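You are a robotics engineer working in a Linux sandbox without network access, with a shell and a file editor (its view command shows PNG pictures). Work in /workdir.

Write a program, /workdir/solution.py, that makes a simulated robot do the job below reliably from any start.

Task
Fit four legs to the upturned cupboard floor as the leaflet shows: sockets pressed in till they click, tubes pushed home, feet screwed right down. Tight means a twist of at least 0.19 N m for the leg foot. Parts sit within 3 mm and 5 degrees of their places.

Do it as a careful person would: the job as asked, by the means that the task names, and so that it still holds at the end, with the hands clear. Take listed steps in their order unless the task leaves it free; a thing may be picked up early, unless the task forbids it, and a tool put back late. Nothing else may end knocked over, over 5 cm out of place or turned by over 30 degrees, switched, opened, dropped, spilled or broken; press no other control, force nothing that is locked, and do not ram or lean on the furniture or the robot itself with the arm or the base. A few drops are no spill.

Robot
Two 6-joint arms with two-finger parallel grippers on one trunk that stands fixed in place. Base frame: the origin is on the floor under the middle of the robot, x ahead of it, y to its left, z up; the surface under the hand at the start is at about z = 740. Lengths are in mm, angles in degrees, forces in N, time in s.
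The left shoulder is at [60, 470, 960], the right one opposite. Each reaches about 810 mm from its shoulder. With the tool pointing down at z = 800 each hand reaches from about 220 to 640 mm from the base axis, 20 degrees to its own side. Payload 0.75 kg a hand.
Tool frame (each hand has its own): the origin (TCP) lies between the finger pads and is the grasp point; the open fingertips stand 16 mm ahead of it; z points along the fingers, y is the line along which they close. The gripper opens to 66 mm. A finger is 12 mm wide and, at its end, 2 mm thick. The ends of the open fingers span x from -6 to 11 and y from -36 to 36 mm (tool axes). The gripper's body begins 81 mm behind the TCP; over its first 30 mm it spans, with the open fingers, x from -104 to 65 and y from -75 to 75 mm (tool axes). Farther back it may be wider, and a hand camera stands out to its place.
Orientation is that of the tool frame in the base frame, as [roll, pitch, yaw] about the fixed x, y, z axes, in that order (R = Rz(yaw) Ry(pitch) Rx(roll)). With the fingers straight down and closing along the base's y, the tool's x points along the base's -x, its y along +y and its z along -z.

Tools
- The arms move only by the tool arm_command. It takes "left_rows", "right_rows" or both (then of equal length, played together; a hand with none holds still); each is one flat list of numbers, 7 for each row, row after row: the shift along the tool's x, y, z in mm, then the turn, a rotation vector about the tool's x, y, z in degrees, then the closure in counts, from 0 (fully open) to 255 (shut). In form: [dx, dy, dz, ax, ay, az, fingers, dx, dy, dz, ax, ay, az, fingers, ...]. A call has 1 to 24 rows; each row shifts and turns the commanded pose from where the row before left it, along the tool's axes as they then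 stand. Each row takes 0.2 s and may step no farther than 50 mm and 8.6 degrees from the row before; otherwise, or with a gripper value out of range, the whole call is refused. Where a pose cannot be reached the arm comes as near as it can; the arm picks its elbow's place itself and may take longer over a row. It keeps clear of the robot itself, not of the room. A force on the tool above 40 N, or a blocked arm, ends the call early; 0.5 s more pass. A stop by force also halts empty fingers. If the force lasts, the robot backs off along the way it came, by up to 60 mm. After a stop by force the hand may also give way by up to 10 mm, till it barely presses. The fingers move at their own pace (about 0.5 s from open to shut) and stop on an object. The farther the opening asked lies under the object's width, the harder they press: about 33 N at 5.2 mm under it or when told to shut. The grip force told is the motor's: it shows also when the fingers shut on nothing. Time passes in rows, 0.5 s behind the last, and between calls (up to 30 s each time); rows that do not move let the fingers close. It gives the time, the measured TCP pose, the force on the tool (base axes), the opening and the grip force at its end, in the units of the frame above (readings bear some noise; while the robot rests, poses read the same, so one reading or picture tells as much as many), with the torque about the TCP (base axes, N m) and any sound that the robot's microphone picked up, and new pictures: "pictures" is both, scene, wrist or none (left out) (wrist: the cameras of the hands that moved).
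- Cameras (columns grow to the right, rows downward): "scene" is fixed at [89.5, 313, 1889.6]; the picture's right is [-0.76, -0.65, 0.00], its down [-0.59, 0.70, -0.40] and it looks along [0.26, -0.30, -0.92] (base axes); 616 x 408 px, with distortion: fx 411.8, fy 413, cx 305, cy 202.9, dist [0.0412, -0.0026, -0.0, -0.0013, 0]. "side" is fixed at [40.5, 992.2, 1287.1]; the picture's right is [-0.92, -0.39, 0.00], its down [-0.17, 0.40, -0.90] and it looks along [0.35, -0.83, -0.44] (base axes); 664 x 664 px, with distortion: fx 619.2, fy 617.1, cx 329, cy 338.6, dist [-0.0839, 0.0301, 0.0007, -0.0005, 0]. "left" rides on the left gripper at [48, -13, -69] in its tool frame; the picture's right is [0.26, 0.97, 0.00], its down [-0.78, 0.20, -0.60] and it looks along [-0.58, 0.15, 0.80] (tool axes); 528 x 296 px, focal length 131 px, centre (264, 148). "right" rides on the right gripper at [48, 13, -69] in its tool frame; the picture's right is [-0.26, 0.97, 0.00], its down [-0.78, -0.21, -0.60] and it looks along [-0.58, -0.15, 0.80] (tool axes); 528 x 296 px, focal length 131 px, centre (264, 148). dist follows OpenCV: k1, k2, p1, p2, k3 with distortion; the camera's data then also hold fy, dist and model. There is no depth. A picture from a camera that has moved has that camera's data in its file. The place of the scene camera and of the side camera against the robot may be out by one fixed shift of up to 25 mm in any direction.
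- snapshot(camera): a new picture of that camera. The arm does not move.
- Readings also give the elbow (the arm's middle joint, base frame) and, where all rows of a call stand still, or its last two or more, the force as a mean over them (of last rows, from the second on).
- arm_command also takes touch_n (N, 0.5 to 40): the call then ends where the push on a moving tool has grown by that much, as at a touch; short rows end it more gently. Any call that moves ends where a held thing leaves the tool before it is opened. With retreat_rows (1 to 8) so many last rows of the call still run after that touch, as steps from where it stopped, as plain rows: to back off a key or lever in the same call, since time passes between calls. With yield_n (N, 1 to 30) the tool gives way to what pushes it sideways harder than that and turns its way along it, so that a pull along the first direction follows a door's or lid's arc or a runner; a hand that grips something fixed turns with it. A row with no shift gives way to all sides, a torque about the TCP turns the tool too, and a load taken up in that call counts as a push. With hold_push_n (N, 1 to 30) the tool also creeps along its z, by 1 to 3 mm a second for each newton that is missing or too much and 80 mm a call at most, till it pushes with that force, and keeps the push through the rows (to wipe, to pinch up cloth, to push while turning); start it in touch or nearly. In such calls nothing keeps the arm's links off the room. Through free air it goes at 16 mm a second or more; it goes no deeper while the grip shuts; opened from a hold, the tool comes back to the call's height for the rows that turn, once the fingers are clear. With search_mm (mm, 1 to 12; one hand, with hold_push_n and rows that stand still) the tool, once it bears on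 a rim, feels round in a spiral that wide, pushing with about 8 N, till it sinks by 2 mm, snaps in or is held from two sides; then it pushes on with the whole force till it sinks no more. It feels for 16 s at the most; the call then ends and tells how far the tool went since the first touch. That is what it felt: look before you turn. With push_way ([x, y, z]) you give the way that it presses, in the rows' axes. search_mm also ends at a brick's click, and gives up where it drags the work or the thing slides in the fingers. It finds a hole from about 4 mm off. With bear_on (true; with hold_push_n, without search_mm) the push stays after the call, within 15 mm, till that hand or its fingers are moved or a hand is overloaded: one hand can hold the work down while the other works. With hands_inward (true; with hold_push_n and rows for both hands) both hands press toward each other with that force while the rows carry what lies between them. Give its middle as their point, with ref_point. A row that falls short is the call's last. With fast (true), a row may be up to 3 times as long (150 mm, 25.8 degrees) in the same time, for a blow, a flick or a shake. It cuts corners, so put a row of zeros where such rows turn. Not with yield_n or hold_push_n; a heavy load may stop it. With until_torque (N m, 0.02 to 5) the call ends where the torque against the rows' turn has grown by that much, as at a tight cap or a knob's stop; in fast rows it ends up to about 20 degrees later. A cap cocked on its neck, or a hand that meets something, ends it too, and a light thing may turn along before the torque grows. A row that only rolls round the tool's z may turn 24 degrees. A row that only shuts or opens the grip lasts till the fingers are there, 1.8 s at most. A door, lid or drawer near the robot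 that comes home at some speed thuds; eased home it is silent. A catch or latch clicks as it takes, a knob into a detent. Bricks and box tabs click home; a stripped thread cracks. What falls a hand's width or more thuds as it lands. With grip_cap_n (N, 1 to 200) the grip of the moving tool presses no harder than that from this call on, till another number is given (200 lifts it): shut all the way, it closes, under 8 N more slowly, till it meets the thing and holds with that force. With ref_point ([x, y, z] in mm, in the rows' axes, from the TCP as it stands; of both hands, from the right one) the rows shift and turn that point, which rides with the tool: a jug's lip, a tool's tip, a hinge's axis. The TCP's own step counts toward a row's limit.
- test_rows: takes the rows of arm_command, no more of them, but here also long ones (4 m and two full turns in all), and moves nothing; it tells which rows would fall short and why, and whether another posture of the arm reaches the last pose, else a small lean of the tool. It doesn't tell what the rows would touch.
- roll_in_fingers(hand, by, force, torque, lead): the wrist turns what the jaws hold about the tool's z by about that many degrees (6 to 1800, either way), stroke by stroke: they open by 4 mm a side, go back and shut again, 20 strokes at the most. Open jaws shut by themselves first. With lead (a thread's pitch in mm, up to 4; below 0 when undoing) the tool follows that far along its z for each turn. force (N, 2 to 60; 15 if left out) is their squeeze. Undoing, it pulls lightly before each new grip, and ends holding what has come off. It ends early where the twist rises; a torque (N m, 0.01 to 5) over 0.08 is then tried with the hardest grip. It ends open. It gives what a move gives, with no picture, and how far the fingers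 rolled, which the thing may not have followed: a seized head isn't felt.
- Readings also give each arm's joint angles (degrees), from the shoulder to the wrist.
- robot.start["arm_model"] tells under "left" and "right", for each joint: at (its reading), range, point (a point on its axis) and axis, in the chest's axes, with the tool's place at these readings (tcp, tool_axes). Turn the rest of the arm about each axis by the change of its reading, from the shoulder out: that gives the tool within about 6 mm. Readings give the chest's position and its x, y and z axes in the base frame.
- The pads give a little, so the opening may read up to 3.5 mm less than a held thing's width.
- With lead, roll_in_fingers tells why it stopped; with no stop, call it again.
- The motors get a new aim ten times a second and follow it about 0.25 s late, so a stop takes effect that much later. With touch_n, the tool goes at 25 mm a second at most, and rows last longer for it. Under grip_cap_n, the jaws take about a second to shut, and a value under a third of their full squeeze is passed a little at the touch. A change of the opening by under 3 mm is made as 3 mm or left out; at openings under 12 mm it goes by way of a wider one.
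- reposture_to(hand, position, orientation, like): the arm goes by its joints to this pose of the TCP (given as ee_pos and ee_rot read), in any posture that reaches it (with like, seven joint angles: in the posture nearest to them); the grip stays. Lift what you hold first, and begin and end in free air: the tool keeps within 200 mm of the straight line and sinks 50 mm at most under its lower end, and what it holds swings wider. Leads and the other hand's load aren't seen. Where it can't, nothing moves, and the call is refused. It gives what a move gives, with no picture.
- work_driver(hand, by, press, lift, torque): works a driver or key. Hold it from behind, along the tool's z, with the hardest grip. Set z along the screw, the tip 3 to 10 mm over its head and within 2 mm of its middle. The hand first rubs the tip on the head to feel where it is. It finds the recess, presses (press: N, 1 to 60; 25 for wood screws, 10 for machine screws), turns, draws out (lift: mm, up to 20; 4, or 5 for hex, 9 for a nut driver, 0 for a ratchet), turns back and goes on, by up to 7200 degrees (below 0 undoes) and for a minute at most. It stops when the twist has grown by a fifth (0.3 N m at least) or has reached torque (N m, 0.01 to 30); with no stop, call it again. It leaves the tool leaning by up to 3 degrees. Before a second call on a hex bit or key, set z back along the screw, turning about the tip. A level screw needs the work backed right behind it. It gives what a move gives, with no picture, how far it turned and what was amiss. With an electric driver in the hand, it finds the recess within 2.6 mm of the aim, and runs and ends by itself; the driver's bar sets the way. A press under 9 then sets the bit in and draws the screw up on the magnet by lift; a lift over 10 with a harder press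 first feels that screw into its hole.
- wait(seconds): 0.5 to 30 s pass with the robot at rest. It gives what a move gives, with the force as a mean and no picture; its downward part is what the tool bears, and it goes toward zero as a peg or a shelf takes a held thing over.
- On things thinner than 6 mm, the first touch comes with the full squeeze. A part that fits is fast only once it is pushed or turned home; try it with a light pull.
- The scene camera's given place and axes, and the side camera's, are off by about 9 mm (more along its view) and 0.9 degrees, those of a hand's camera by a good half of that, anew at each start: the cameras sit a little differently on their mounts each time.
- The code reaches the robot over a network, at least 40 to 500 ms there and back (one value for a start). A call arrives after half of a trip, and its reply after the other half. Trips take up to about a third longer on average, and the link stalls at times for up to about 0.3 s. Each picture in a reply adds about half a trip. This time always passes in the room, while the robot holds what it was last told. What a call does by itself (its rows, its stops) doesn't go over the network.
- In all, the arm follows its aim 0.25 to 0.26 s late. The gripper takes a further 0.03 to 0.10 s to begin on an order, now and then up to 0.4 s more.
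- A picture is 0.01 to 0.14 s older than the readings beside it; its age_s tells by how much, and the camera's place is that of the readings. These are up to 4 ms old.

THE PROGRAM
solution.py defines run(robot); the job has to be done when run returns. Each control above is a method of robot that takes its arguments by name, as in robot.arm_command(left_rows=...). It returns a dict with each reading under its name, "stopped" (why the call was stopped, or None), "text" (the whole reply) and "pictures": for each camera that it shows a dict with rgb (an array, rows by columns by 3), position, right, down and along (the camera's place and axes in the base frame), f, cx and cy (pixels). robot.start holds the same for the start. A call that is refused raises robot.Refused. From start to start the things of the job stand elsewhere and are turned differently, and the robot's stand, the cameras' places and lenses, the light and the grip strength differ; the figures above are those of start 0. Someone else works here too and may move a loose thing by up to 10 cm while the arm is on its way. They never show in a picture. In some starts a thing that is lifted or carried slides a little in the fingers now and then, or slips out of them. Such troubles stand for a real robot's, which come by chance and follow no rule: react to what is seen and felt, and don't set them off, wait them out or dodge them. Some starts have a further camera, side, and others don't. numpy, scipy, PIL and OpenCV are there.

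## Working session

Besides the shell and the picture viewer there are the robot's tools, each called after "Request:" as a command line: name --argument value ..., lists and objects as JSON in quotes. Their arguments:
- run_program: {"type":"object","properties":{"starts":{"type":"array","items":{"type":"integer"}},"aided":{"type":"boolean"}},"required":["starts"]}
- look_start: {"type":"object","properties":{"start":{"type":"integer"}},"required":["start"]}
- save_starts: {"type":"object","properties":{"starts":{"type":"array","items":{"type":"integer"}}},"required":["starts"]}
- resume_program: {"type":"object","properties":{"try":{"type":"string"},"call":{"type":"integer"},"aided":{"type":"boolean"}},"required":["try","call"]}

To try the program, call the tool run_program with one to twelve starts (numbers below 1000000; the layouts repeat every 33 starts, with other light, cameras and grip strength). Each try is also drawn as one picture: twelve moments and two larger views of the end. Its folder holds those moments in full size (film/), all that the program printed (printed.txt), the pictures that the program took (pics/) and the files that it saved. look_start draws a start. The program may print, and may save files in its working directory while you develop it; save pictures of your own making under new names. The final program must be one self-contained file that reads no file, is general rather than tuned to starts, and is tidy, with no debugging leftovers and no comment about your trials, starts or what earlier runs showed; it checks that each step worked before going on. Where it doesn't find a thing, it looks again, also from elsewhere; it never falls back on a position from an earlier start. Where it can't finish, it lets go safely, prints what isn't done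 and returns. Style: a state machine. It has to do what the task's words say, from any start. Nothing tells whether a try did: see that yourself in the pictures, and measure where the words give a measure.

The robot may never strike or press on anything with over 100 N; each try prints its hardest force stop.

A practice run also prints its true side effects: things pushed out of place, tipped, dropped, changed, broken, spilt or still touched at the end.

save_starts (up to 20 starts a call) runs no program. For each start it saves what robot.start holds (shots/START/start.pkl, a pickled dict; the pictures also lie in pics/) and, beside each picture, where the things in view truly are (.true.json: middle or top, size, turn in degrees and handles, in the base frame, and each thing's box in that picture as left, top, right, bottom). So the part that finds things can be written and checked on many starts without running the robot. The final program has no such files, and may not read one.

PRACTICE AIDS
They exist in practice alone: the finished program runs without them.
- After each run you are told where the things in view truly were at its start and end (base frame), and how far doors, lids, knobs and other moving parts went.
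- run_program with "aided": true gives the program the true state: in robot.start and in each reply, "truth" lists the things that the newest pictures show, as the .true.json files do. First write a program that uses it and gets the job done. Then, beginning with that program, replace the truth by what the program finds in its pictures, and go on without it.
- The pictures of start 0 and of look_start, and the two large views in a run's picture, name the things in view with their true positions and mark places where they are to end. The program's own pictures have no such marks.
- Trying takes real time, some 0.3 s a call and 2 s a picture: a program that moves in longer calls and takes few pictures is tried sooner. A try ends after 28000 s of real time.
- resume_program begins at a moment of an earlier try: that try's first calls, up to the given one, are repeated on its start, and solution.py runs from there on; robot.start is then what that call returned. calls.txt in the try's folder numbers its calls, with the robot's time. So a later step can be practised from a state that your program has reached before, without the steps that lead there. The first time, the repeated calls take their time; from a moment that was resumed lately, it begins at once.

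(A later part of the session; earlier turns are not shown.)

```bash
cd /workdir && wc -l src/*.py && cat build.sh && cat src/h_planning.py
```

```text
   125 src/a_geometry.py
    59 src/b_kinematics.py
   295 src/c_view.py
   219 src/d_parts.py
    77 src/e_calibration.py
   268 src/f_survey.py
   268 src/g_arm.py
   374 src/h_planning.py
   440 src/i_skills.py
   228 src/j_job.py
    98 src/z_debug.py
  2451 total
#!/bin/bash
# build.sh lib  -> lib.py (all modules) ; build.sh dev FILE -> solution.py with hooks ; build.sh final
cd /workdir
cat src/[a-y]_*.py > lib.py
if [ "$1" = dev ]; then cat lib.py src/z_debug.py $2 > solution.py; fi
if [ "$1" = final ]; then cp lib.py solution.py; fi


# ---------------------------------------------------------------------------------------------
# Planning routes, grasps and places
# ---------------------------------------------------------------------------------------------

HAND_BLOCKS = [((-40, -76, -110), (30, 76, -64)), ((30, -38, -100), (66, 38, -64)), ((-122, -35, -145), (-40, 35, -85))]
LONGEST_SPAN = 598.0

# Where along its axis a part is gripped from above and, when it is upside down, from below.
GRIP_AT = {"socket": (19.0, -5.0), "tube": (45.0, -47.0), "foot": (15.5, -8.0)}
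PITCHES = (0, 15, -15, 30, -30, 38, 45, -45, 50, 55, -55, 125, -125, 135, -135, 150, -150)
LYING = {"socket": 111, "tube": 90, "foot": 78}
SPINS = np.arange(0, 360, 15)

# A push that passes the panel's centre of weight turns it by its length times the miss over this area.
CENTRE_OF_WEIGHT, TURNING_AREA = np.array([0.0, -18.0, 0.0]), 45000.0
PUSH_OPENING, PUSH_DEPTH = 3.0, 10.0


@functools.lru_cache(maxsize=None)
def hand_shape(opening):
    """Points on the hand in the tool's frame, each with the distance that it has to keep."""
    points = []
    for side in (-1, 1):
        tip, root = finger_corners(opening, side).reshape(2, 4, 3)
        for share in (0, 0.08, 0.18, 0.3, 0.45, 0.6, 0.8, 1):
            ring = tip + (root - tip) * share
            points += [(*point, 6 * share) for point in [*ring, *(ring[:2] + ring[2:]) / 2]]
    for low, high in HAND_BLOCKS:
        axes = [np.linspace(a, b, int((b - a) / 24) + 2) for a, b in zip(low, high)]
        points += [(*point, 8) for point in itertools.product(*axes)]
    points += [(0, 0, -z, 58) for z in (140, 170, 200, 230)]
    return np.array(points)


def grip_width(kind, height):
    return 2 * max(radius for radius, low, high in SHAPES[kind] if low <= height <= high)


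def reach(arm, tool):
    """The joint angles for a tool pose, or None if the arm does not reach it with ease."""
    if np.linalg.norm(tool[:3, 3] - tool[:3, 2] * WRIST_TO_TCP - arm.calibration.shoulder) > LONGEST_SPAN:
        return None
    q = arm.calibration.joints(tool)
    easy = -60 < q[1] < 68.5 and q[2] < 160 and abs(q[3]) < 100 and 14 < q[4] < 120 and abs(q[5]) < 168
    return q if easy else None


def strain(q):
    """A cost for postures with a stretched elbow, a straight wrist or a far rolled hand."""
    return max(0, 50 - q[2]) / 6 + max(0, 35 - q[4]) / 6 + abs(q[3]) / 30 + abs(q[5]) / 60


def within_reach(arm, tool):
    """The joint angles for the tool pose, drawn towards the shoulder as far as needed."""
    inward = unit((arm.shoulder - tool[:3, 3]) * (1, 1, 0))
    for distance in range(0, 300, 10):
        q = reach(arm, shifted(tool, inward * distance))
        if q is not None:
            return q
    return arm.calibration.joints(tool)


def upright_if_nearly(part):
    return standing(part.kind, *part.centre) if part.tilt < 8 else part


def backed_off(tool, distance):
    return shifted(tool, -distance * tool[:3, 2])


def bearing(arm, point):
    return np.degrees(np.arctan2(*(point - arm.calibration.shoulder)[1::-1]))


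def distance_from(arm, point):
    return np.linalg.norm((point - arm.calibration.shoulder)[..., :2], axis=-1)


@dataclass
class Grasp:
    """A tool pose at a part, with the width to be gripped and the opening for the approach."""
    arm: Arm
    part: Part
    tool: np.ndarray
    pitch: float
    width: float
    opening: float
    cost: float

    @property
    def held(self):
        return self.part.moved(inverse(self.tool))


@dataclass
class Push:
    """A tool pose at the panel's edge, the way to push it, and the slope of the fingers' side there."""
    arm: Arm
    tool: np.ndarray
    way: np.ndarray
    slope: float
    cost: float

    @property
    def start(self):
        return shifted(self.tool, -9 * unit(self.way))

    @property
    def end(self):
        return shifted(self.tool, self.way + 3 * unit(self.way))


def against_edge(rotation, edge, ahead):
    """The pose in which the fingers reach below a point of an edge and touch it, and their side's slope."""
    tips, roots = np.concatenate([finger_corners(PUSH_OPENING, side).reshape(2, 4, 3) for side in (-1, 1)], 1) @ rotation.T
    sides = unit(roots - tips)
    touching = tips + sides * ((tips[:, 2].min() + PUSH_DEPTH - tips[:, 2]) / sides[:, 2])[:, None]
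    first = np.argmax(touching @ ahead)
    return pose(rotation, edge - touching[first]), np.degrees(np.arctan2(sides[first] @ ahead, sides[first, 2]))


class Planner:
    """Finds postures and routes that keep the hand and its load clear of everything known."""

    def __init__(self, world):
        self.world = world

    def room(self, tools, opening, held=None, but=None):
        """For each tool pose, how far the hand and its load are from touching something."""
        shape = hand_shape(int(round(opening)))
        if held:
            body = np.vstack([np.linspace(*np.split(solid[::2], 2), 5).reshape(-1, 3) for solid in held.solids()])
            shape = np.vstack([shape, np.c_[body, np.full(len(body), 2.0)]])
        tools = np.array(tools)
        points = shape[:, :3] @ tools[:, :3, :3].transpose(0, 2, 1) + tools[:, None, :3, 3]
        gaps = np.minimum(points[..., 2] - TABLE_Z, 90.0)
        for thing in self.world.blocks() + self.world.parts(but):
            corners = np.vstack(thing.solids())
            near = np.all((points > corners.min(0) - 90) & (points < corners.max(0) + 90), axis=-1)
            gaps[near] = np.minimum(gaps[near], thing.distance(points[near]))
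        return np.min(gaps - shape[:, 3], axis=1)

    def route(self, arm, goal):
        """Postures that lead to the goal: straight, or by way of places as little higher as needed."""
        ends = [arm.tool, arm.calibration.tool(goal)]
        end_rooms = self.room(ends, arm.opening, arm.held)

        def margins(postures):
            """The least room on the way beyond what is wanted, which grows away from the ends, and the least room."""
            tools = []
            for a, b in zip([arm.q, *postures], postures):
                tools += map(arm.calibration.tool, np.linspace(a, b, 2 + int(np.abs(b - a) @ (8, 8, 6, 3, 3, 2) / 22)))
            rooms = self.room(tools, arm.opening, arm.held)
            aways = np.linalg.norm(np.array(tools)[:, None, :2, 3] - np.array(ends)[:, :2, 3], axis=-1)
            return np.min(rooms - np.minimum(20.0, np.min(end_rooms - 2.0 + 0.4 * aways, axis=1))), rooms.min()

        best = (*margins([goal]), [goal])
        for lift, inward in itertools.product((0, 30, 60, 100, 140, 180, 230), (0, 90)):
            if best[0] >= 0:
                break
            height = max(end[2, 3] for end in ends) + lift
            ways = [within_reach(arm, shifted(end, UP * (height - end[2, 3]))) for end in ends]
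            if inward:
                middle = arm.calibration.tool(np.mean(ways, 0))
                ways.insert(1, within_reach(arm, shifted(middle, -inward * heading(bearing(arm, middle[:3, 3])))))
            if all(reach(arm, arm.calibration.tool(q)) is not None for q in ways):
                best = max(best, (*margins([*ways, goal]), [*ways, goal]), key=lambda option: option[0])
        if best[1] < min(end_rooms[0], 0.0) - 5.0:
            raise Trouble(f"no free way for the {arm.side} hand")
        return best[2]

    def easiest(self, arm, options, opening, held=None, but=None, extras=None):
        """Of some options, each a list of tool poses, the index and cost of the best; None if none will do."""
        postures = [[reach(arm, tool) for tool in tools] for tools in options]
        possible = [k for k, qs in enumerate(postures) if all(q is not None for q in qs)]
        if not possible:
            return None
        rooms = self.room([tool for k in possible for tool in options[k]], opening, held, but)
        rooms = rooms.reshape(len(possible), -1).min(1)
        costs = [(max(map(strain, postures[k])) + max(0, 10 - room) / 2 + self.ill_luck(options[k][0])
                  + (extras[k] if extras else 0), k) for k, room in zip(possible, rooms) if room > 0.5]
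        return min(costs)[::-1] if costs else None

    def ill_luck(self, tool):
        """A cost for tool poses like those at which something went wrong."""
        return 3.0 * sum(np.linalg.norm((tool - mishap)[:3, 3]) < 70 and angle_between(tool[:3, 0], mishap[:3, 0]) < 25
                         for mishap in self.world.mishaps)

    def grasp(self, arm, part, pitch):
        """The best grasp in which the tool is pitched so much against the part's axis, or None."""
        height = GRIP_AT[part.kind][abs(pitch) > 90]
        width = grip_width(part.kind, height)
        tools = [part.frame @ pose(tool_down(spin, pitch), UP * height) for spin in SPINS]
        tools = [tool for tool in tools if angle_between(tool[:3, 2], -UP) < 64]
        options = [[tool, backed_off(tool, 25), backed_off(tool, 55), shifted(tool, UP * 35)] for tool in tools]
        for opening in sorted({min(FULL_OPENING, width + extra) for extra in (20, 12)}, reverse=True):
            best = self.easiest(arm, options, opening, but=part)
            if best:
                tool = tools[best[0]]
                cost = best[1] + min(abs(pitch), 180 - abs(pitch)) / 12 + angle_between(tool[:3, 2], -UP) / 20
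                return Grasp(arm, part, tool, pitch, width, opening, cost)
        return None

    def placing(self, arm, held, target, opening, but=None, hover=30.0, outlook=None):
        """The best tool pose in which the held part is the target, with the camera towards the outlook, or None."""
        tools = [target.frame @ pose(rot_z(spin)) @ inverse(held.frame) for spin in SPINS]
        tools = [tool for tool in tools if angle_between(tool[:3, 2], -UP) < 64]
        options = [[tool, shifted(tool, UP * hover), backed_off(tool, hover)] for tool in tools]
        sides = [tool[:3, :2] @ arm.calibration.given_mount[:2, 3] for tool in tools]
        extras = [0 if outlook is None else max(0, angle_between(side, outlook) - 15) / 12 for side in sides]
        best = self.easiest(arm, options, opening, but=but, extras=extras)
        return tools[best[0]] if best else None

    def pushing(self, arm, goal):
        """The best push with the shut fingers on an edge that moves the panel towards the goal, or None."""
        panel = self.world.panel
        wanted = transform(inverse(panel), goal[:3, 3])
        axis = int(abs(wanted[1]) > abs(wanted[0]))
        ahead = np.eye(3)[axis] * np.sign(wanted[axis])
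        across, distance = np.cross(UP, ahead), abs(wanted[axis])
        slant = np.clip(wanted @ across / distance, -0.25, 0.25)
        block = footprint(panel)
        depth = abs((block.low if wanted[axis] > 0 else block.high)[axis] - CENTRE_OF_WEIGHT[axis])
        steer = np.clip(np.radians(yaw_of(panel) - yaw_of(goal)) * TURNING_AREA / distance, -60, 60)
        way, outward = panel[:3, :3] @ (ahead + across * slant), -panel[:3, :3] @ ahead
        for miss in range(0, 141, 20):
            pushes = []
            for aside, lean, roll in itertools.product({miss, -miss}, range(0, 43, 6), (0, 25, -25, 60, -60, 100, -100, 150, -150)):
                edge = transform(panel, CENTRE_OF_WEIGHT - ahead * depth + across * (steer + aside - slant * depth))
                edge[2] = LIP_Z if ahead[1] > 0 else BOARD_Z
                for azimuth in (bearing(arm, edge), np.degrees(np.arctan2(outward[1], outward[0]))):
                    tool, slope = against_edge(tool_down(azimuth, lean) @ rot_z(roll), edge, -outward)
                    length = min(distance, np.radians(4) * TURNING_AREA / max(miss, 1))
                    push = Push(arm, tool, way * length, slope, miss / 8 + lean / 15)
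                    if reach(arm, push.end) is not None:
                        pushes.append(push)
            best = self.easiest(arm, [[push.start, shifted(push.start, UP * 35)] for push in pushes], PUSH_OPENING,
                                extras=[push.cost for push in pushes])
            if best:
                return replace(pushes[best[0]], cost=best[1])
        return None

    def free_spots(self, part, on_panel, keep_clear):
        """Level places with room for a part to stand, and how much room each has; a foot may stand on a rack."""
        world = self.world
        spots = level_grid(pose(), (200, 700), (-700, 700), 20.0).reshape(-1, 3)
        on_board = board_of(world.panel).lies_under(spots, -25) & on_panel
        spots[:, 2] = np.where(on_board, BOARD_Z, TABLE_Z)
        room = np.where(on_board, np.inf, board_of(world.panel).distance(spots + UP * 10))
        for rack in world.racks:
            room = np.minimum(room, rack.distance(spots + UP * 10))
        for rack in world.racks if part.kind == "foot" else ():
            spots = np.vstack([spots, transform(rack.frame, [(x, 0, 0) for x in range(-120, 121, 20)])])
        room = np.minimum(np.r_[room, np.full(len(spots) - len(room), 40.0)], world.inside_table(spots) - 15.0)
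        for thing in [lip_of(world.panel), ROBOT_DECK, *world.leaflets, *world.parts(but=part), *keep_clear]:
            room = np.minimum(room, thing.distance(spots + UP * 10))
        for index in range(len(HOLES)):
            room = np.minimum(room, np.linalg.norm(spots - world.hole(index), axis=1))
        return spots[room > 38], room[room > 38]

    def grasps(self, part, arms, pitches=PITCHES):
        return [grasp for arm in arms for pitch in pitches if (grasp := self.grasp(arm, part, pitch))]

    def places_for(self, grasp, spots, rooms, taker, lean, tilt):
        """Some spots, each with its cost, that both the grasping arm and a taker with a lean can reach."""
        own_lean = abs(abs(grasp.pitch) - tilt)
        spans = [distance_from(arm, spots) - WRIST_TO_TCP * np.sin(np.radians(angle))
                 for arm, angle in ((grasp.arm, own_lean), (taker, lean))]
        far, near = np.max(spans, 0), np.min(spans, 0)
        costs = (grasp.cost + np.linalg.norm(spots - grasp.part.centre, axis=1) / 150 + np.maximum(0, 90 - rooms) / 12
                 + np.maximum(0, far - 520) / 15 + np.maximum(0, 330 - near) / 20)
        chosen = []
        for k in np.argsort(costs):
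            if far[k] < 574 and own_lean < 60 and all(np.linalg.norm(spots[k] - spot) > 25 for _, spot in chosen):
                chosen.append((costs[k], spots[k]))
            if len(chosen) == 8:
                break
        return chosen

    def staging(self, grasps, takers, lean=0, tilt=0, on_panel=True, keep_clear=()):
        """One of the grasps, and a place to set its part down where a taker gets it with so much lean."""
        if not grasps:
            return None
        part = grasps[0].part
        spots, rooms = self.free_spots(part, on_panel, keep_clear)
        options = [(cost, grasp, taker, spot) for grasp in grasps for taker in takers
                   for cost, spot in self.places_for(grasp, spots, rooms, taker, lean, tilt)]
        for _, grasp, taker, spot in sorted(options, key=lambda option: option[0]):
            for turn in (180, 135, -135, 90, -90, 0) if tilt else (0,):
                target = resting(part.kind, tilt, bearing(grasp.arm, spot) + turn, spot)
                if (self.placing(grasp.arm, grasp.held, target, grasp.opening, but=part) is not None
                        and self.without(part).grasps(target, [taker], (45, -45, 55, -55) if tilt else (lean,))):
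                    return grasp, target
        return None

    def bringing(self, parts, workers, arms):
        """A grasp and a place that bring one of the parts nearer to being fitted by a worker."""
        options = [self.grasps(part, arms) for part in parts]
        for grasps in options:
            if plan := self.staging(grasps, workers):
                return plan
        for grasps in options:
            reachers = {grasp.arm for grasp in grasps}
            leans = () if reachers & set(workers) else (30, 45)
            for lean in leans:
                if plan := self.staging(grasps, workers, lean):
                    return plan
            if all(grasp.pitch for grasp in grasps) and (plan := self.staging(grasps, arms)):
                return plan
        for part, grasps in zip(parts, options):
            if part.tilt > 60 and (plan := self.staging(grasps, arms, tilt=LYING[part.kind])):
                return plan
        for part in parts:
            around = [Box(pose(None, part.centre), (-100, -100, -100), (100, 100, 100))]
            for other in sorted(self.without(part).world.loose, key=lambda p: np.linalg.norm(p.centre - part.centre)):
                if around[0].lies_under(other.centre, 25) and (plan := self.clearing(other, arms, keep_clear=around)):
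                    return plan
        return None

    def clearing(self, part, arms, **where):
        """A grasp and a place that take a part out of the way."""
        grasps = self.grasps(upright_if_nearly(part), arms)
        return self.staging(grasps, arms, **where) or self.staging(grasps, arms, tilt=LYING[part.kind], **where)

    def without(self, part):
        others = self.world.parts(but=part)
        return Planner(replace(self.world, loose=[other for other in self.world.loose if other in others]))


# How far from a shoulder each kind of part is fitted, and how far its hole may overhang the table.
WORK_RADIUS = {"socket": 580.0, "tube": 572.0, "foot": 566.0}
OVERHANG = {"socket": 8.0, "tube": 18.0, "foot": 8.0}


def workable(world, panel, hole, kind, arm, margin=0.0):
    """Whether an arm can fit a part of this kind at a hole, with the panel in this pose."""
    place = transform(panel, (*HOLES[hole], 0.0))
    return (220 < distance_from(arm, place) < WORK_RADIUS[kind] - margin
            and world.inside_table(place) + TABLE_TRIM > margin - OVERHANG[kind])


def footprint(panel):
    """The block that the panel with its lip takes up on the table."""
    return Box(panel, lip_of(panel).low, board_of(panel).high)


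def merit(world, panel, tasks, arms, margin):
    """Counts the tasks that can be done on a panel in this pose: the next kind foremost, handovers least."""
    total = 0
    for kind in KINDS:
        able = np.array([[workable(world, panel, hole, kind, arm, margin) for arm in arms] for k, hole in tasks if k == kind])
        if len(able):
            near = [sum(part.kind == kind and distance_from(arm, part.centre) < 730 for part in world.loose) for arm in arms]
            doable = able.any(1).sum()
            total += (110 if kind == tasks[0][0] else 10) * doable + min(doable, np.minimum(able.sum(0), near).sum())
    return total


def best_panel_pose(world, home, tasks, arms):
    """The place between the racks at which the panel serves the tasks (kind, hole) best."""
    deck = [(ROBOT_DECK.high[0] + 28, y, TABLE_Z) for y in range(-300, 301, 50)]
    rim = np.vstack([deck] + [np.linspace(*rack.solids()[0][[k, k + 4]], 12) for rack in world.racks for k in (0, 2)])
    options = [(-np.inf, world.panel)]
    for x, y in itertools.product(np.arange(-175, 60, 5), np.arange(-35, 36, 5)):
        place = transform(home, (x, y, 0))
        way = np.abs(place - world.panel[:3, 3])
        turn = np.clip(yaw_of(home) - yaw_of(world.panel), -way.max() / 20, way.max() / 20)
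        panel = pose(rot_z(turn) @ world.panel[:3, :3], place)
        if way.max() > 7 and world.inside_table(place) > 12 and footprint(panel).distance(rim).min() > 10:
            score = merit(world, panel, tasks, arms, 5.0) + 0.015 * merit(world, panel, tasks, arms, 13.0)
            options.append((score - 0.02 * way[0] - 0.04 * (way[1] + abs(y)), panel))
    return max(options, key=lambda option: option[0])[1]
```

```bash
cd /workdir && cat src/i_skills.py
```

```text
# ---------------------------------------------------------------------------------------------
# Skills: looking, picking, placing, fitting, screwing and sliding
# ---------------------------------------------------------------------------------------------

# Poses from which an arm is calibrated: place from the panel's middle (y towards the arm's side),
# height, roll of the hand, lean, and direction of the lean.
CALIBRATION_POSES = [(-20, 80, 990, 0, 0, 0), (-60, 80, 930, -90, 0, 0), (-60, 20, 930, -160, 0, 0),
                     (-80, 130, 930, -40, 25, -70), (0, 80, 930, 0, 25, 0), (-60, 80, 930, 90, 0, 0),
                     (-60, 80, 930, 160, 0, 0), (-80, 150, 930, 40, 25, 70), (-130, 190, 940, 0, -20, 0),
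                     (-80, 120, 905, -30, 0, 0)]

# How far above its fitted place a part is when it first meets its seat, and how far it then slips in.
ENTRY = {"socket": 13.0, "tube": 23.0, "foot": 26.0}
FREE_WAY = {"socket": 5.0, "tube": 23.0, "foot": 14.0}
HOVER = 7.0

# A foot's thread, the roll of one stroke, and the torque beyond the wrist's friction (N m) that shows it tight.
THREAD_DEPTH, THREAD_TURNS = 12.0, 3
STROKE = 315.0
TIGHT_TORQUE = 0.07
TWIST_OPENING = 41.0
MOST_STROKES = 7


def park(arm, planner=None):
    goal = backward(arm.shoulder, pose(tool_down(-88 * arm.sign), arm.shoulder + (10, -255 * arm.sign, 100)))
    if np.abs(goal - arm.q).max() > 3:
        arm.travel(planner.route(arm, goal) if planner else [goal])
        arm.anchor()


def calibration_shots(arm, panel):
    shots = []
    for x, y, z, roll, lean, direction in CALIBRATION_POSES:
        place = np.array([*transform(panel, (x, y * arm.sign, 0))[:2], z])
        rotation = tool_down(bearing(arm, place) + direction * arm.sign, lean) @ rot_z((roll + direction) * arm.sign)
        limit = 545 + WRIST_TO_TCP * np.sin(np.radians(lean)) * np.cos(np.radians(direction)) - max(0, z - 930) / 2
        place -= heading(bearing(arm, place)) * max(0.0, distance_from(arm, place) - limit)
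        arm.travel([arm.calibration.joints(pose(rotation, place))])
        picture = arm.picture()
        shots.append((arm.q, picture))
    return shots


class Skills:
    """What an arm can do on the table; each skill checks its result and raises Trouble if it fails."""

    def __init__(self, world):
        self.world, self.planner = world, Planner(world)

    def go(self, arm, tool):
        arm.travel(self.planner.route(arm, arm.calibration.joints(tool)))

    # --- looking -----------------------------------------------------------------------------

    def look_at(self, arm, point, distance=200.0, aside=0.0):
        """A view of a point from above, or None if the arm has no place for it."""
        for lean in (0, 15, 30, 45):
            rotation = from_rotvec(heading(bearing(arm, point)) * aside) @ tool_down(bearing(arm, point), lean)
            tool = backed_off(pose(rotation, point), distance)
            if self.planner.easiest(arm, [[tool]], arm.opening, arm.held):
                self.go(arm, tool)
                return arm.look()
        return None

    def sweep(self, arm, count):
        """Views of all the table that is nearer to this arm than to the other; each count has its own."""
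        views = []
        for ring, radius in enumerate((300, 470, 640)):
            for angle in np.arange(-80 - 11 * (count % 3), 60, np.degrees(230 / radius))[::(-1) ** ring]:
                point = np.array([*(arm.shoulder + radius * heading(angle * arm.sign))[:2], LIP_Z])
                if self.world.inside_table(point) > -10 and point[1] * arm.sign > -40:
                    views.append(self.look_at(arm, point))
        return [view for view in views if view]

    def look_around(self, arm, point):
        """Looks at a place from two sides and notes the loose parts there."""
        point = np.array([*point[:2], LIP_Z])
        views = [view for view in (self.look_at(arm, point, 190.0, aside) for aside in (15, -15)) if view]
        if views:
            self.see_panel(views[-1], point)
            update_parts(views, self.world, point, 160.0)

    def see_panel(self, view, near, load=None, guess=None):
        """The panel as this view shows it, truest at the place near, or None; the world takes it over."""
        busy = view.blocked | view.mask(outline_of(self.world.parts() + ([load] if load else [])), grow=3)
        pivot, believed = np.array([*near[:2], BOARD_Z]), self.world.panel
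        starts = [shifted(believed, (x, y, 0)) for x in (0, -10, 10) for y in (0, -10, 10)]
        options = []
        for start in starts + ([] if guess is None else [guess]):
            fit = align([view], lambda v, frame: panel_edges(v, frame, busy), start, pivot,
                        (0.4, 0.4, 2, 8, 8, 2), (7, 5, 3, 2, 2))
            shift = transform(fit.frame @ inverse(believed), pivot) - pivot
            support = panel_support(view, fit.frame, busy)
            if support > 0.4 and fit.share > 0.6 and abs(shift[2]) < 6:
                options.append((support + fit.share - 0.01 * min(np.linalg.norm(shift), 20), fit.frame))
        if not options:
            return None
        frame = max(options, key=lambda option: option[0])[1]
        self.world.panel = levelled(frame)
        return frame

    def locate_panel(self, arm):
        """Looks for the panel from above, also where it has been moved."""
        believed = self.world.panel
        for aside, towards_arm in ((0, 0), (15, 80), (-15, 160)):
            point = transform(believed, (-30, towards_arm * arm.sign, 0))
            if view := self.look_at(arm, point, 230.0, aside):
                guess = search_panel(view, believed, 180, 18)
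                if self.see_panel(view, point, arm.held and arm.load, guess) is not None:
                    return
        raise Trouble("the panel is not in sight")

    def see_load(self, arm, view):
        """Measures how the held part sits between the fingers."""
        tool = arm.tool
        others = outline_of(self.world.parts() + [lip_of(self.world.panel)])
        fit = None
        for slides in ([0], [-5, 5, 10, 16]):
            fits = [align_part([view], Part(arm.held.kind, shifted(arm.load.frame, -UP * slide)), others,
                               (0.7, 5, 0.7, 4, 0.7, 4), (6, 4, 3, 2, 2), tool[:3, :3]) for slide in slides]
            fit = max(fits + ([fit] if fit else []), key=lambda f: f.share)
            if fit.share > 0.75:
                break
        if fit.share > 0.45:
            arm.held = Part(arm.held.kind, inverse(tool) @ fit.frame)

    def see_seat(self, view, hole, load):
        """Finds a bare hole, or the socket in it, and shifts the panel to agree; tells whether it is in sight."""
        world = self.world
        kind = "socket" if world.legs[hole] else "hole"
        seat = standing(kind, *world.hole(hole, FITTED_Z[kind]))
        others = outline_of(world.parts(but=seat) + [load, lip_of(world.panel)])
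        starts = [np.zeros(3)] + [8 * heading(angle) for angle in range(0, 360, 60)]
        fits = [align_part([view], Part(kind, shifted(seat.frame, start)), others, (0.3, 0.3, 0.3, 6, 6, 0.5),
                           (5, 3, 2, 2), floor=BOARD_Z) for start in starts]
        fit = max(fits, key=lambda f: f.found * f.share)
        if fit.found < 24 or fit.share < 0.6:
            return False
        world.panel = shifted(world.panel, (fit.frame[:3, 3] - seat.centre) * (1, 1, 0))
        return True

    def see_fallen(self, arm, hole, kind):
        """Notes a part that has fallen into the seat for which it was meant."""
        world = self.world
        view = self.look_at(arm, world.hole(hole, FITTED_Z[kind]), 110.0, 15)
        if view is None or self.see_panel(view, world.hole(hole)) is None:
            return
        others = outline_of(world.parts() + [lip_of(world.panel)])
        fits = [align_part([view], standing(kind, *world.hole(hole, FITTED_Z[kind] + height)), others,
                           (2, 2, 2, 2, 2, 4), (4, 3, 2, 2), floor=BOARD_Z) for height in (0, 6, 12)]
        fit = max(fits, key=lambda f: f.share)
        part = Part(kind, fit.frame)
        if fit.found > 15 and fit.share > 0.7 and world.on_seat(part):
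            world.loose.append(part)

    def feel_height(self, arm):
        """Touches a bare place with the shut fingers and corrects the arm's height by it."""
        spots, rooms = self.planner.free_spots(standing("tube", 0, 0, 0), True, ())
        radii = distance_from(arm, spots)
        costs = np.abs(radii - 470) + 9 * np.maximum(0, radii - 570) + np.maximum(0, 80 - rooms) - 8 * spots[:, 2]
        spot = spots[np.argmin(costs)]
        tool = pose(tool_down(bearing(arm, spot)), spot + UP * FINGERTIP_Z)
        arm.open(PUSH_OPENING)
        arm.travel(self.planner.route(arm, within_reach(arm, shifted(tool, UP * 190))))
        self.go(arm, shifted(tool, UP * 22))
        arm.settle(shifted(tool, UP * 12), tolerance=3.0)
        arm.lower(24.0)
        arm.press(11)
        error = arm.tool[2, 3] - tool[2, 3]
        if abs(error) < 7.0:
            arm.calibration = arm.calibration.raised(-error)
        arm.relax()
        arm.advance(UP * 40, 12)
        arm.travel([within_reach(arm, shifted(tool, UP * 190))])
        arm.open()

    # --- picking and placing -----------------------------------------------------------------

    def approach(self, grasp):
        """Goes to a part and looks; gives it, or None if it is not as thought, which the world then knows."""
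        arm, world, planned = grasp.arm, self.world, grasp.part
        arm.open(grasp.opening)
        self.go(arm, backed_off(grasp.tool, 55))
        if not world.on_seat(planned):
            update_parts([arm.look()], world, planned.centre, 70.0)
        if world.like(planned) is None:
            self.look_around(arm, planned.centre)
            if world.like(planned):
                self.go(arm, backed_off(grasp.tool, 55))
        return world.like(planned)

    def grip(self, arm, kind, width):
        arm.shut()
        if not -6.0 < arm.opening - width < 2.5:
            raise Trouble(f"the fingers did not close on the {kind} as they should")

    def pick(self, grasp):
        """Picks a part up; False if the grasp has to be planned anew."""
        arm, world, part = grasp.arm, self.world, self.approach(grasp)
        if part is None:
            return False
        tool = motion_between(grasp.part, upright_if_nearly(part)) @ grasp.tool
        way, short = tool[:3, 2], 26.0 if abs(grasp.pitch) > 20 else 23.0
        if self.planner.room([tool, backed_off(tool, short)], grasp.opening, but=part).min() < -1.5:
            return False
        arm.settle(backed_off(tool, short + 4), way, tolerance=2.5)
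        fit = align_part([arm.look()], part, outline_of(world.parts(but=part) + [lip_of(world.panel)]),
                         (2, 2, 2, 4, 4, 2), (5, 3, 2, 2), floor=world.floor(part.centre))
        if fit.share < 0.45:
            arm.advance(-30 * way, 12)
            self.look_around(arm, part.centre)
            return False
        seen = Part(part.kind, fit.frame)
        tool[:3, 3] = transform(seen.frame, UP * GRIP_AT[part.kind][abs(grasp.pitch) > 90])
        arm.settle(backed_off(tool, short + 2), way, tolerance=1.3)
        if arm.advance_to(tool, way, 9.0) > 5.0:
            raise Trouble(f"the fingers did not get down around the {part.kind}")
        self.grip(arm, part.kind, grasp.width)
        held = seen.moved(inverse(arm.tool))
        centred = about(held.centre, turn_onto(held.axis, held.axis * (1, 0, 1)), (0, -held.centre[1], 0))
        arm.held = held.moved(centred)
        world.loose.remove(part)
        arm.advance(UP * 30, 8)
        return True

    def posture(self, arm, target, hover, outlook=None):
        """The tool pose in which the held part is to be put at a target."""
        tool = self.planner.placing(arm, arm.held, target, arm.opening + 10, hover=hover, outlook=outlook)
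        if tool is None:
            raise Trouble(f"no posture for placing the {target.kind}")
        return tool

    def bring(self, arm, target, gap, tolerance):
        """Brings the held part exactly to a gap above the target."""
        arm.settle(shifted(arm.tool_for(target), UP * gap), tip=arm.tip, tolerance=tolerance)

    def let_go(self, arm, opening, rise=45.0):
        arm.relax()
        arm.open(opening)
        arm.advance(-rise * arm.tool[:3, 2], 10)

    def lower_until_it_rests(self, arm):
        gap = arm.load.points()[:, 2].min() - self.world.floor(arm.load.centre)
        if gap > 20:
            arm.advance(-UP * (gap - 15), 8)
        arm.lower(min(gap, 20) + 18)

    def set_down(self, arm, target, opening):
        self.go(arm, shifted(self.posture(arm, target, 28.0), UP * 28))
        self.see_load(arm, arm.look())
        self.bring(arm, target, 10.0, 3.0)
        self.lower_until_it_rests(arm)
        self.world.loose.append(arm.load)
        self.let_go(arm, opening)

    def get_clear(self, arm):
        """Takes the load off a hand, lets go of what it does not properly hold, and backs it off."""
        held, arm.held = arm.held, None
        arm.relax()
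        arm.rest()
        if held and arm.grips:
            arm.held = held
        else:
            arm.open(min(FULL_OPENING, arm.opening + 16))
        arm.travel([within_reach(arm, shifted(arm.tool, UP * 40) if arm.held else backed_off(arm.tool, 45))])
        arm.anchor()

    # --- fitting -----------------------------------------------------------------------------

    def see_target(self, arm, hole, gap=None):
        """Looks at the held part and its seat, from a gap above it; gives the part as it is to be fitted."""
        kind = arm.held.kind
        for _ in range(3):
            if gap:
                self.bring(arm, self.viewpoint(arm, hole, arm.tool), gap, 3.0)
            view = arm.look()
            self.see_load(arm, view)
            if self.see_seat(view, hole, arm.load):
                return standing(kind, *self.world.hole(hole, FITTED_Z[kind]))
            self.world.mishaps.append(arm.tool)
            self.locate_panel(arm)
            self.carry_to_seat(arm, hole)
        raise Trouble("the seat is not in plain sight")

    def viewpoint(self, arm, hole, tool):
        """The held part at the mouth of its seat; a socket beside it, so that the camera sees the hole."""
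        kind = arm.held.kind
        aside = -40.0 * (kind == "socket") * unit(tool[:3, :2] @ arm.calibration.given_mount[:2, 3] * (1, 1, 0))
        return standing(kind, *self.world.hole(hole, FITTED_Z[kind] + ENTRY[kind]) + aside)

    def carry_to_seat(self, arm, hole):
        kind = arm.held.kind
        above = standing(kind, *self.world.hole(hole, FITTED_Z[kind] + ENTRY[kind]))
        tool = self.posture(arm, above, 24.0, self.world.corner_way(hole))
        place = tool[:3, 3] + self.viewpoint(arm, hole, tool).centre - above.centre + UP * 24
        self.go(arm, arm.calibration.tool(within_reach(arm, pose(tool[:3, :3], place))))

    def fit(self, arm, hole):
        """Lowers the held part into its seat, a little aside at each new try, and pushes it home."""
        kind = arm.held.kind
        push_home = {"socket": self.press_socket, "tube": self.push_tube, "foot": self.start_foot}[kind]
        self.carry_to_seat(arm, hole)
        self.see_target(arm, hole)
        for nudge in [np.zeros(3)] * 2 + [2.0 * heading(angle) for angle in range(0, 360, 72)]:
            seat = self.see_target(arm, hole, HOVER + 1)
            entry = Part(kind, shifted(seat.frame, nudge + UP * ENTRY[kind]))
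            self.bring(arm, entry, HOVER, 1.2)
            arm.advance_to(shifted(arm.tool_for(entry), UP * 1.5), -UP, 4.0, arm.tip, 0.8)
            if kind == "socket":
                arm.sound = None
            for attempt in range(2):
                if attempt:
                    arm.stir(1.1 if kind == "foot" else 1.6)
                arm.lower(arm.load.centre[2] - entry.centre[2] + FREE_WAY[kind] + 4.0)
                inside = arm.load.centre[2] < entry.centre[2] - FREE_WAY[kind] / 2
                if inside:
                    break
            if push_home(arm, seat, inside):
                self.world.legs[hole].append(kind)
                self.keep_clicked(arm)
                self.let_go(arm, min(FULL_OPENING, arm.opening + 21))
                return
            arm.relax()
            arm.advance(UP * (entry.centre[2] + HOVER + 6 - arm.load.centre[2]), 6)
        raise Trouble(f"the {kind} does not go into its seat")

    def press_socket(self, arm, _seat, inside):
        arm.press(14, 22, 29, 36, until=CLICK)
        for extra in (12, 24) if inside else ():
            if arm.sound != CLICK:
                arm.press(20, 34, until=CLICK)
                arm.shove(extra)
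        return arm.sound == CLICK

    def push_tube(self, arm, seat, inside):
        if inside:
            arm.press(15, 28)
        return arm.load.centre[2] < seat.centre[2] + 3.0

    def start_foot(self, arm, seat, inside):
        if inside:
            arm.press(12)
        return arm.load.centre[2] < seat.centre[2] + THREAD_DEPTH + 4.0

    def keep_clicked(self, arm):
        """Presses on the gripped leg if its socket has been levered out."""
        if arm.sound == UNCLICK:
            arm.sound = None
            self.press_socket(arm, None, True)

    # --- screwing ----------------------------------------------------------------------------

    def see_foot(self, arm, hole):
        """Looks down on the foot of a leg, with the board behind it."""
        world = self.world
        arm.open()
        for turn in (0, 60, -60):
            above = world.hole(hole, FITTED_Z["foot"] + THREAD_DEPTH + GRIP_AT["foot"][0] + 26)
            way = rot_z(turn) @ world.corner_way(hole)
            roll = (bearing(arm, above) - np.degrees(np.arctan2(way[1], way[0]))) % 360 - 180
            tool = pose(tool_down(bearing(arm, above)) @ rot_z(np.clip(roll, -STROKE / 2, STROKE / 2)), above)
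            self.go(arm, tool)
            arm.settle(tool, tolerance=3.0)
            view, place = arm.look(), world.hole(hole, FITTED_Z["foot"])
            others = [part for part in world.parts() if np.linalg.norm((part.centre - place)[:2]) > 30]
            fits = [align_part([view], standing("foot", *(place + UP * height)), outline_of(others + [lip_of(world.panel)]),
                               (0.5, 0.5, 0.5, 4, 4, 4), (6, 4, 3, 2, 2)) for height in np.linspace(0, THREAD_DEPTH, 3)]
            fit = max(fits, key=lambda f: f.share)
            if fit.share > 0.6:
                return Part("foot", fit.frame)
            self.locate_panel(arm)
        if not world.strokes[hole]:
            world.legs[hole].remove("foot")
        raise Trouble("the foot is not on its tube")

    def over_foot(self, arm, foot, height):
        """Rolls the hand back for a stroke; gives the tool pose on the foot's axis at a height from its middle."""
        place = transform(foot.frame, UP * height)
        tool = pose(tool_down(bearing(arm, place)) @ rot_z(-STROKE / 2), place)
        arm.roll(arm.calibration.joints(tool)[5] - arm.q[5])
        return tool

    def screw(self, arm, hole):
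        """Turns a foot one stroke down its thread, pressing on it, since the tube is loose in its socket."""
        world = self.world
        tool = self.over_foot(arm, self.see_foot(arm, hole), GRIP_AT["foot"][0])
        arm.settle(backed_off(tool, 26), tolerance=1.2)
        if arm.advance_to(tool, -UP, 9.0, tolerance=1.0) > 4.0:
            raise Trouble("the fingers did not get down around the foot")
        self.grip(arm, "foot", grip_width("foot", GRIP_AT["foot"][0]))
        arm.press(18)
        before = arm.tool[2, 3]
        arm.roll(STROKE)
        world.strokes[hole] += 1
        if before - arm.tool[2, 3] < 2.3 and world.strokes[hole] * STROKE > THREAD_TURNS * 360:
            world.seated.add(hole)
        self.keep_clicked(arm)
        self.let_go(arm, FULL_OPENING, 36.0)

    def tighten(self, arm, hole):
        """Twists a foot that is down by the fingertips on its top, which can press harder than a grip holds."""
        world, foot = self.world, self.see_foot(arm, hole)
        world.seated.remove(hole)
        if foot.centre[2] > FITTED_Z["foot"] + THREAD_DEPTH / 2:
            return
        tool = self.over_foot(arm, foot, SHAPES["foot"][-1, 2] + FINGERTIP_Z)
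        arm.open(TWIST_OPENING)
        arm.settle(backed_off(tool, 11), tolerance=1.0)
        arm.advance_to(backed_off(tool, 3), -UP, 4.0, tolerance=0.8)
        arm.lower(12.0)
        for _ in range(2):
            arm.press(20, 30)
            arm.roll(20)
            arm.twist()
        arm.press(15)
        if arm.twist(until_torque=TIGHT_TORQUE):
            world.tight.add(hole)
        self.let_go(arm, TWIST_OPENING, 20.0)

    # --- sliding the panel -------------------------------------------------------------------

    def slide_panel(self, push):
        """Puts the shut fingers behind an edge of the panel and pushes it."""
        arm, world, before = push.arm, self.world, self.world.panel
        arm.open(PUSH_OPENING)
        self.go(arm, shifted(push.start, UP * 35))
        arm.settle(shifted(push.start, UP * 18), tolerance=2.0)
        if arm.advance_to(push.start, -UP, 9.0, tolerance=3.0) > 7.0:
            raise Trouble("the fingers did not get down behind the panel")
        riding_up = np.tan(np.radians(max(0.0, push.slope - 20)))
        arm.drag(push.end[:3, 3], 6.0 * (unit(push.way) - UP * riding_up))
        world.panel = shifted(before, push.way)
        arm.relax()
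        arm.advance(UP * 35 - unit(push.way) * 8, 10)
        self.locate_panel(arm)
        if (world.panel - before)[:3, 3] @ unit(push.way) < 0.5 * np.linalg.norm(push.way) - 4:
            raise Trouble("the panel does not slide")
```

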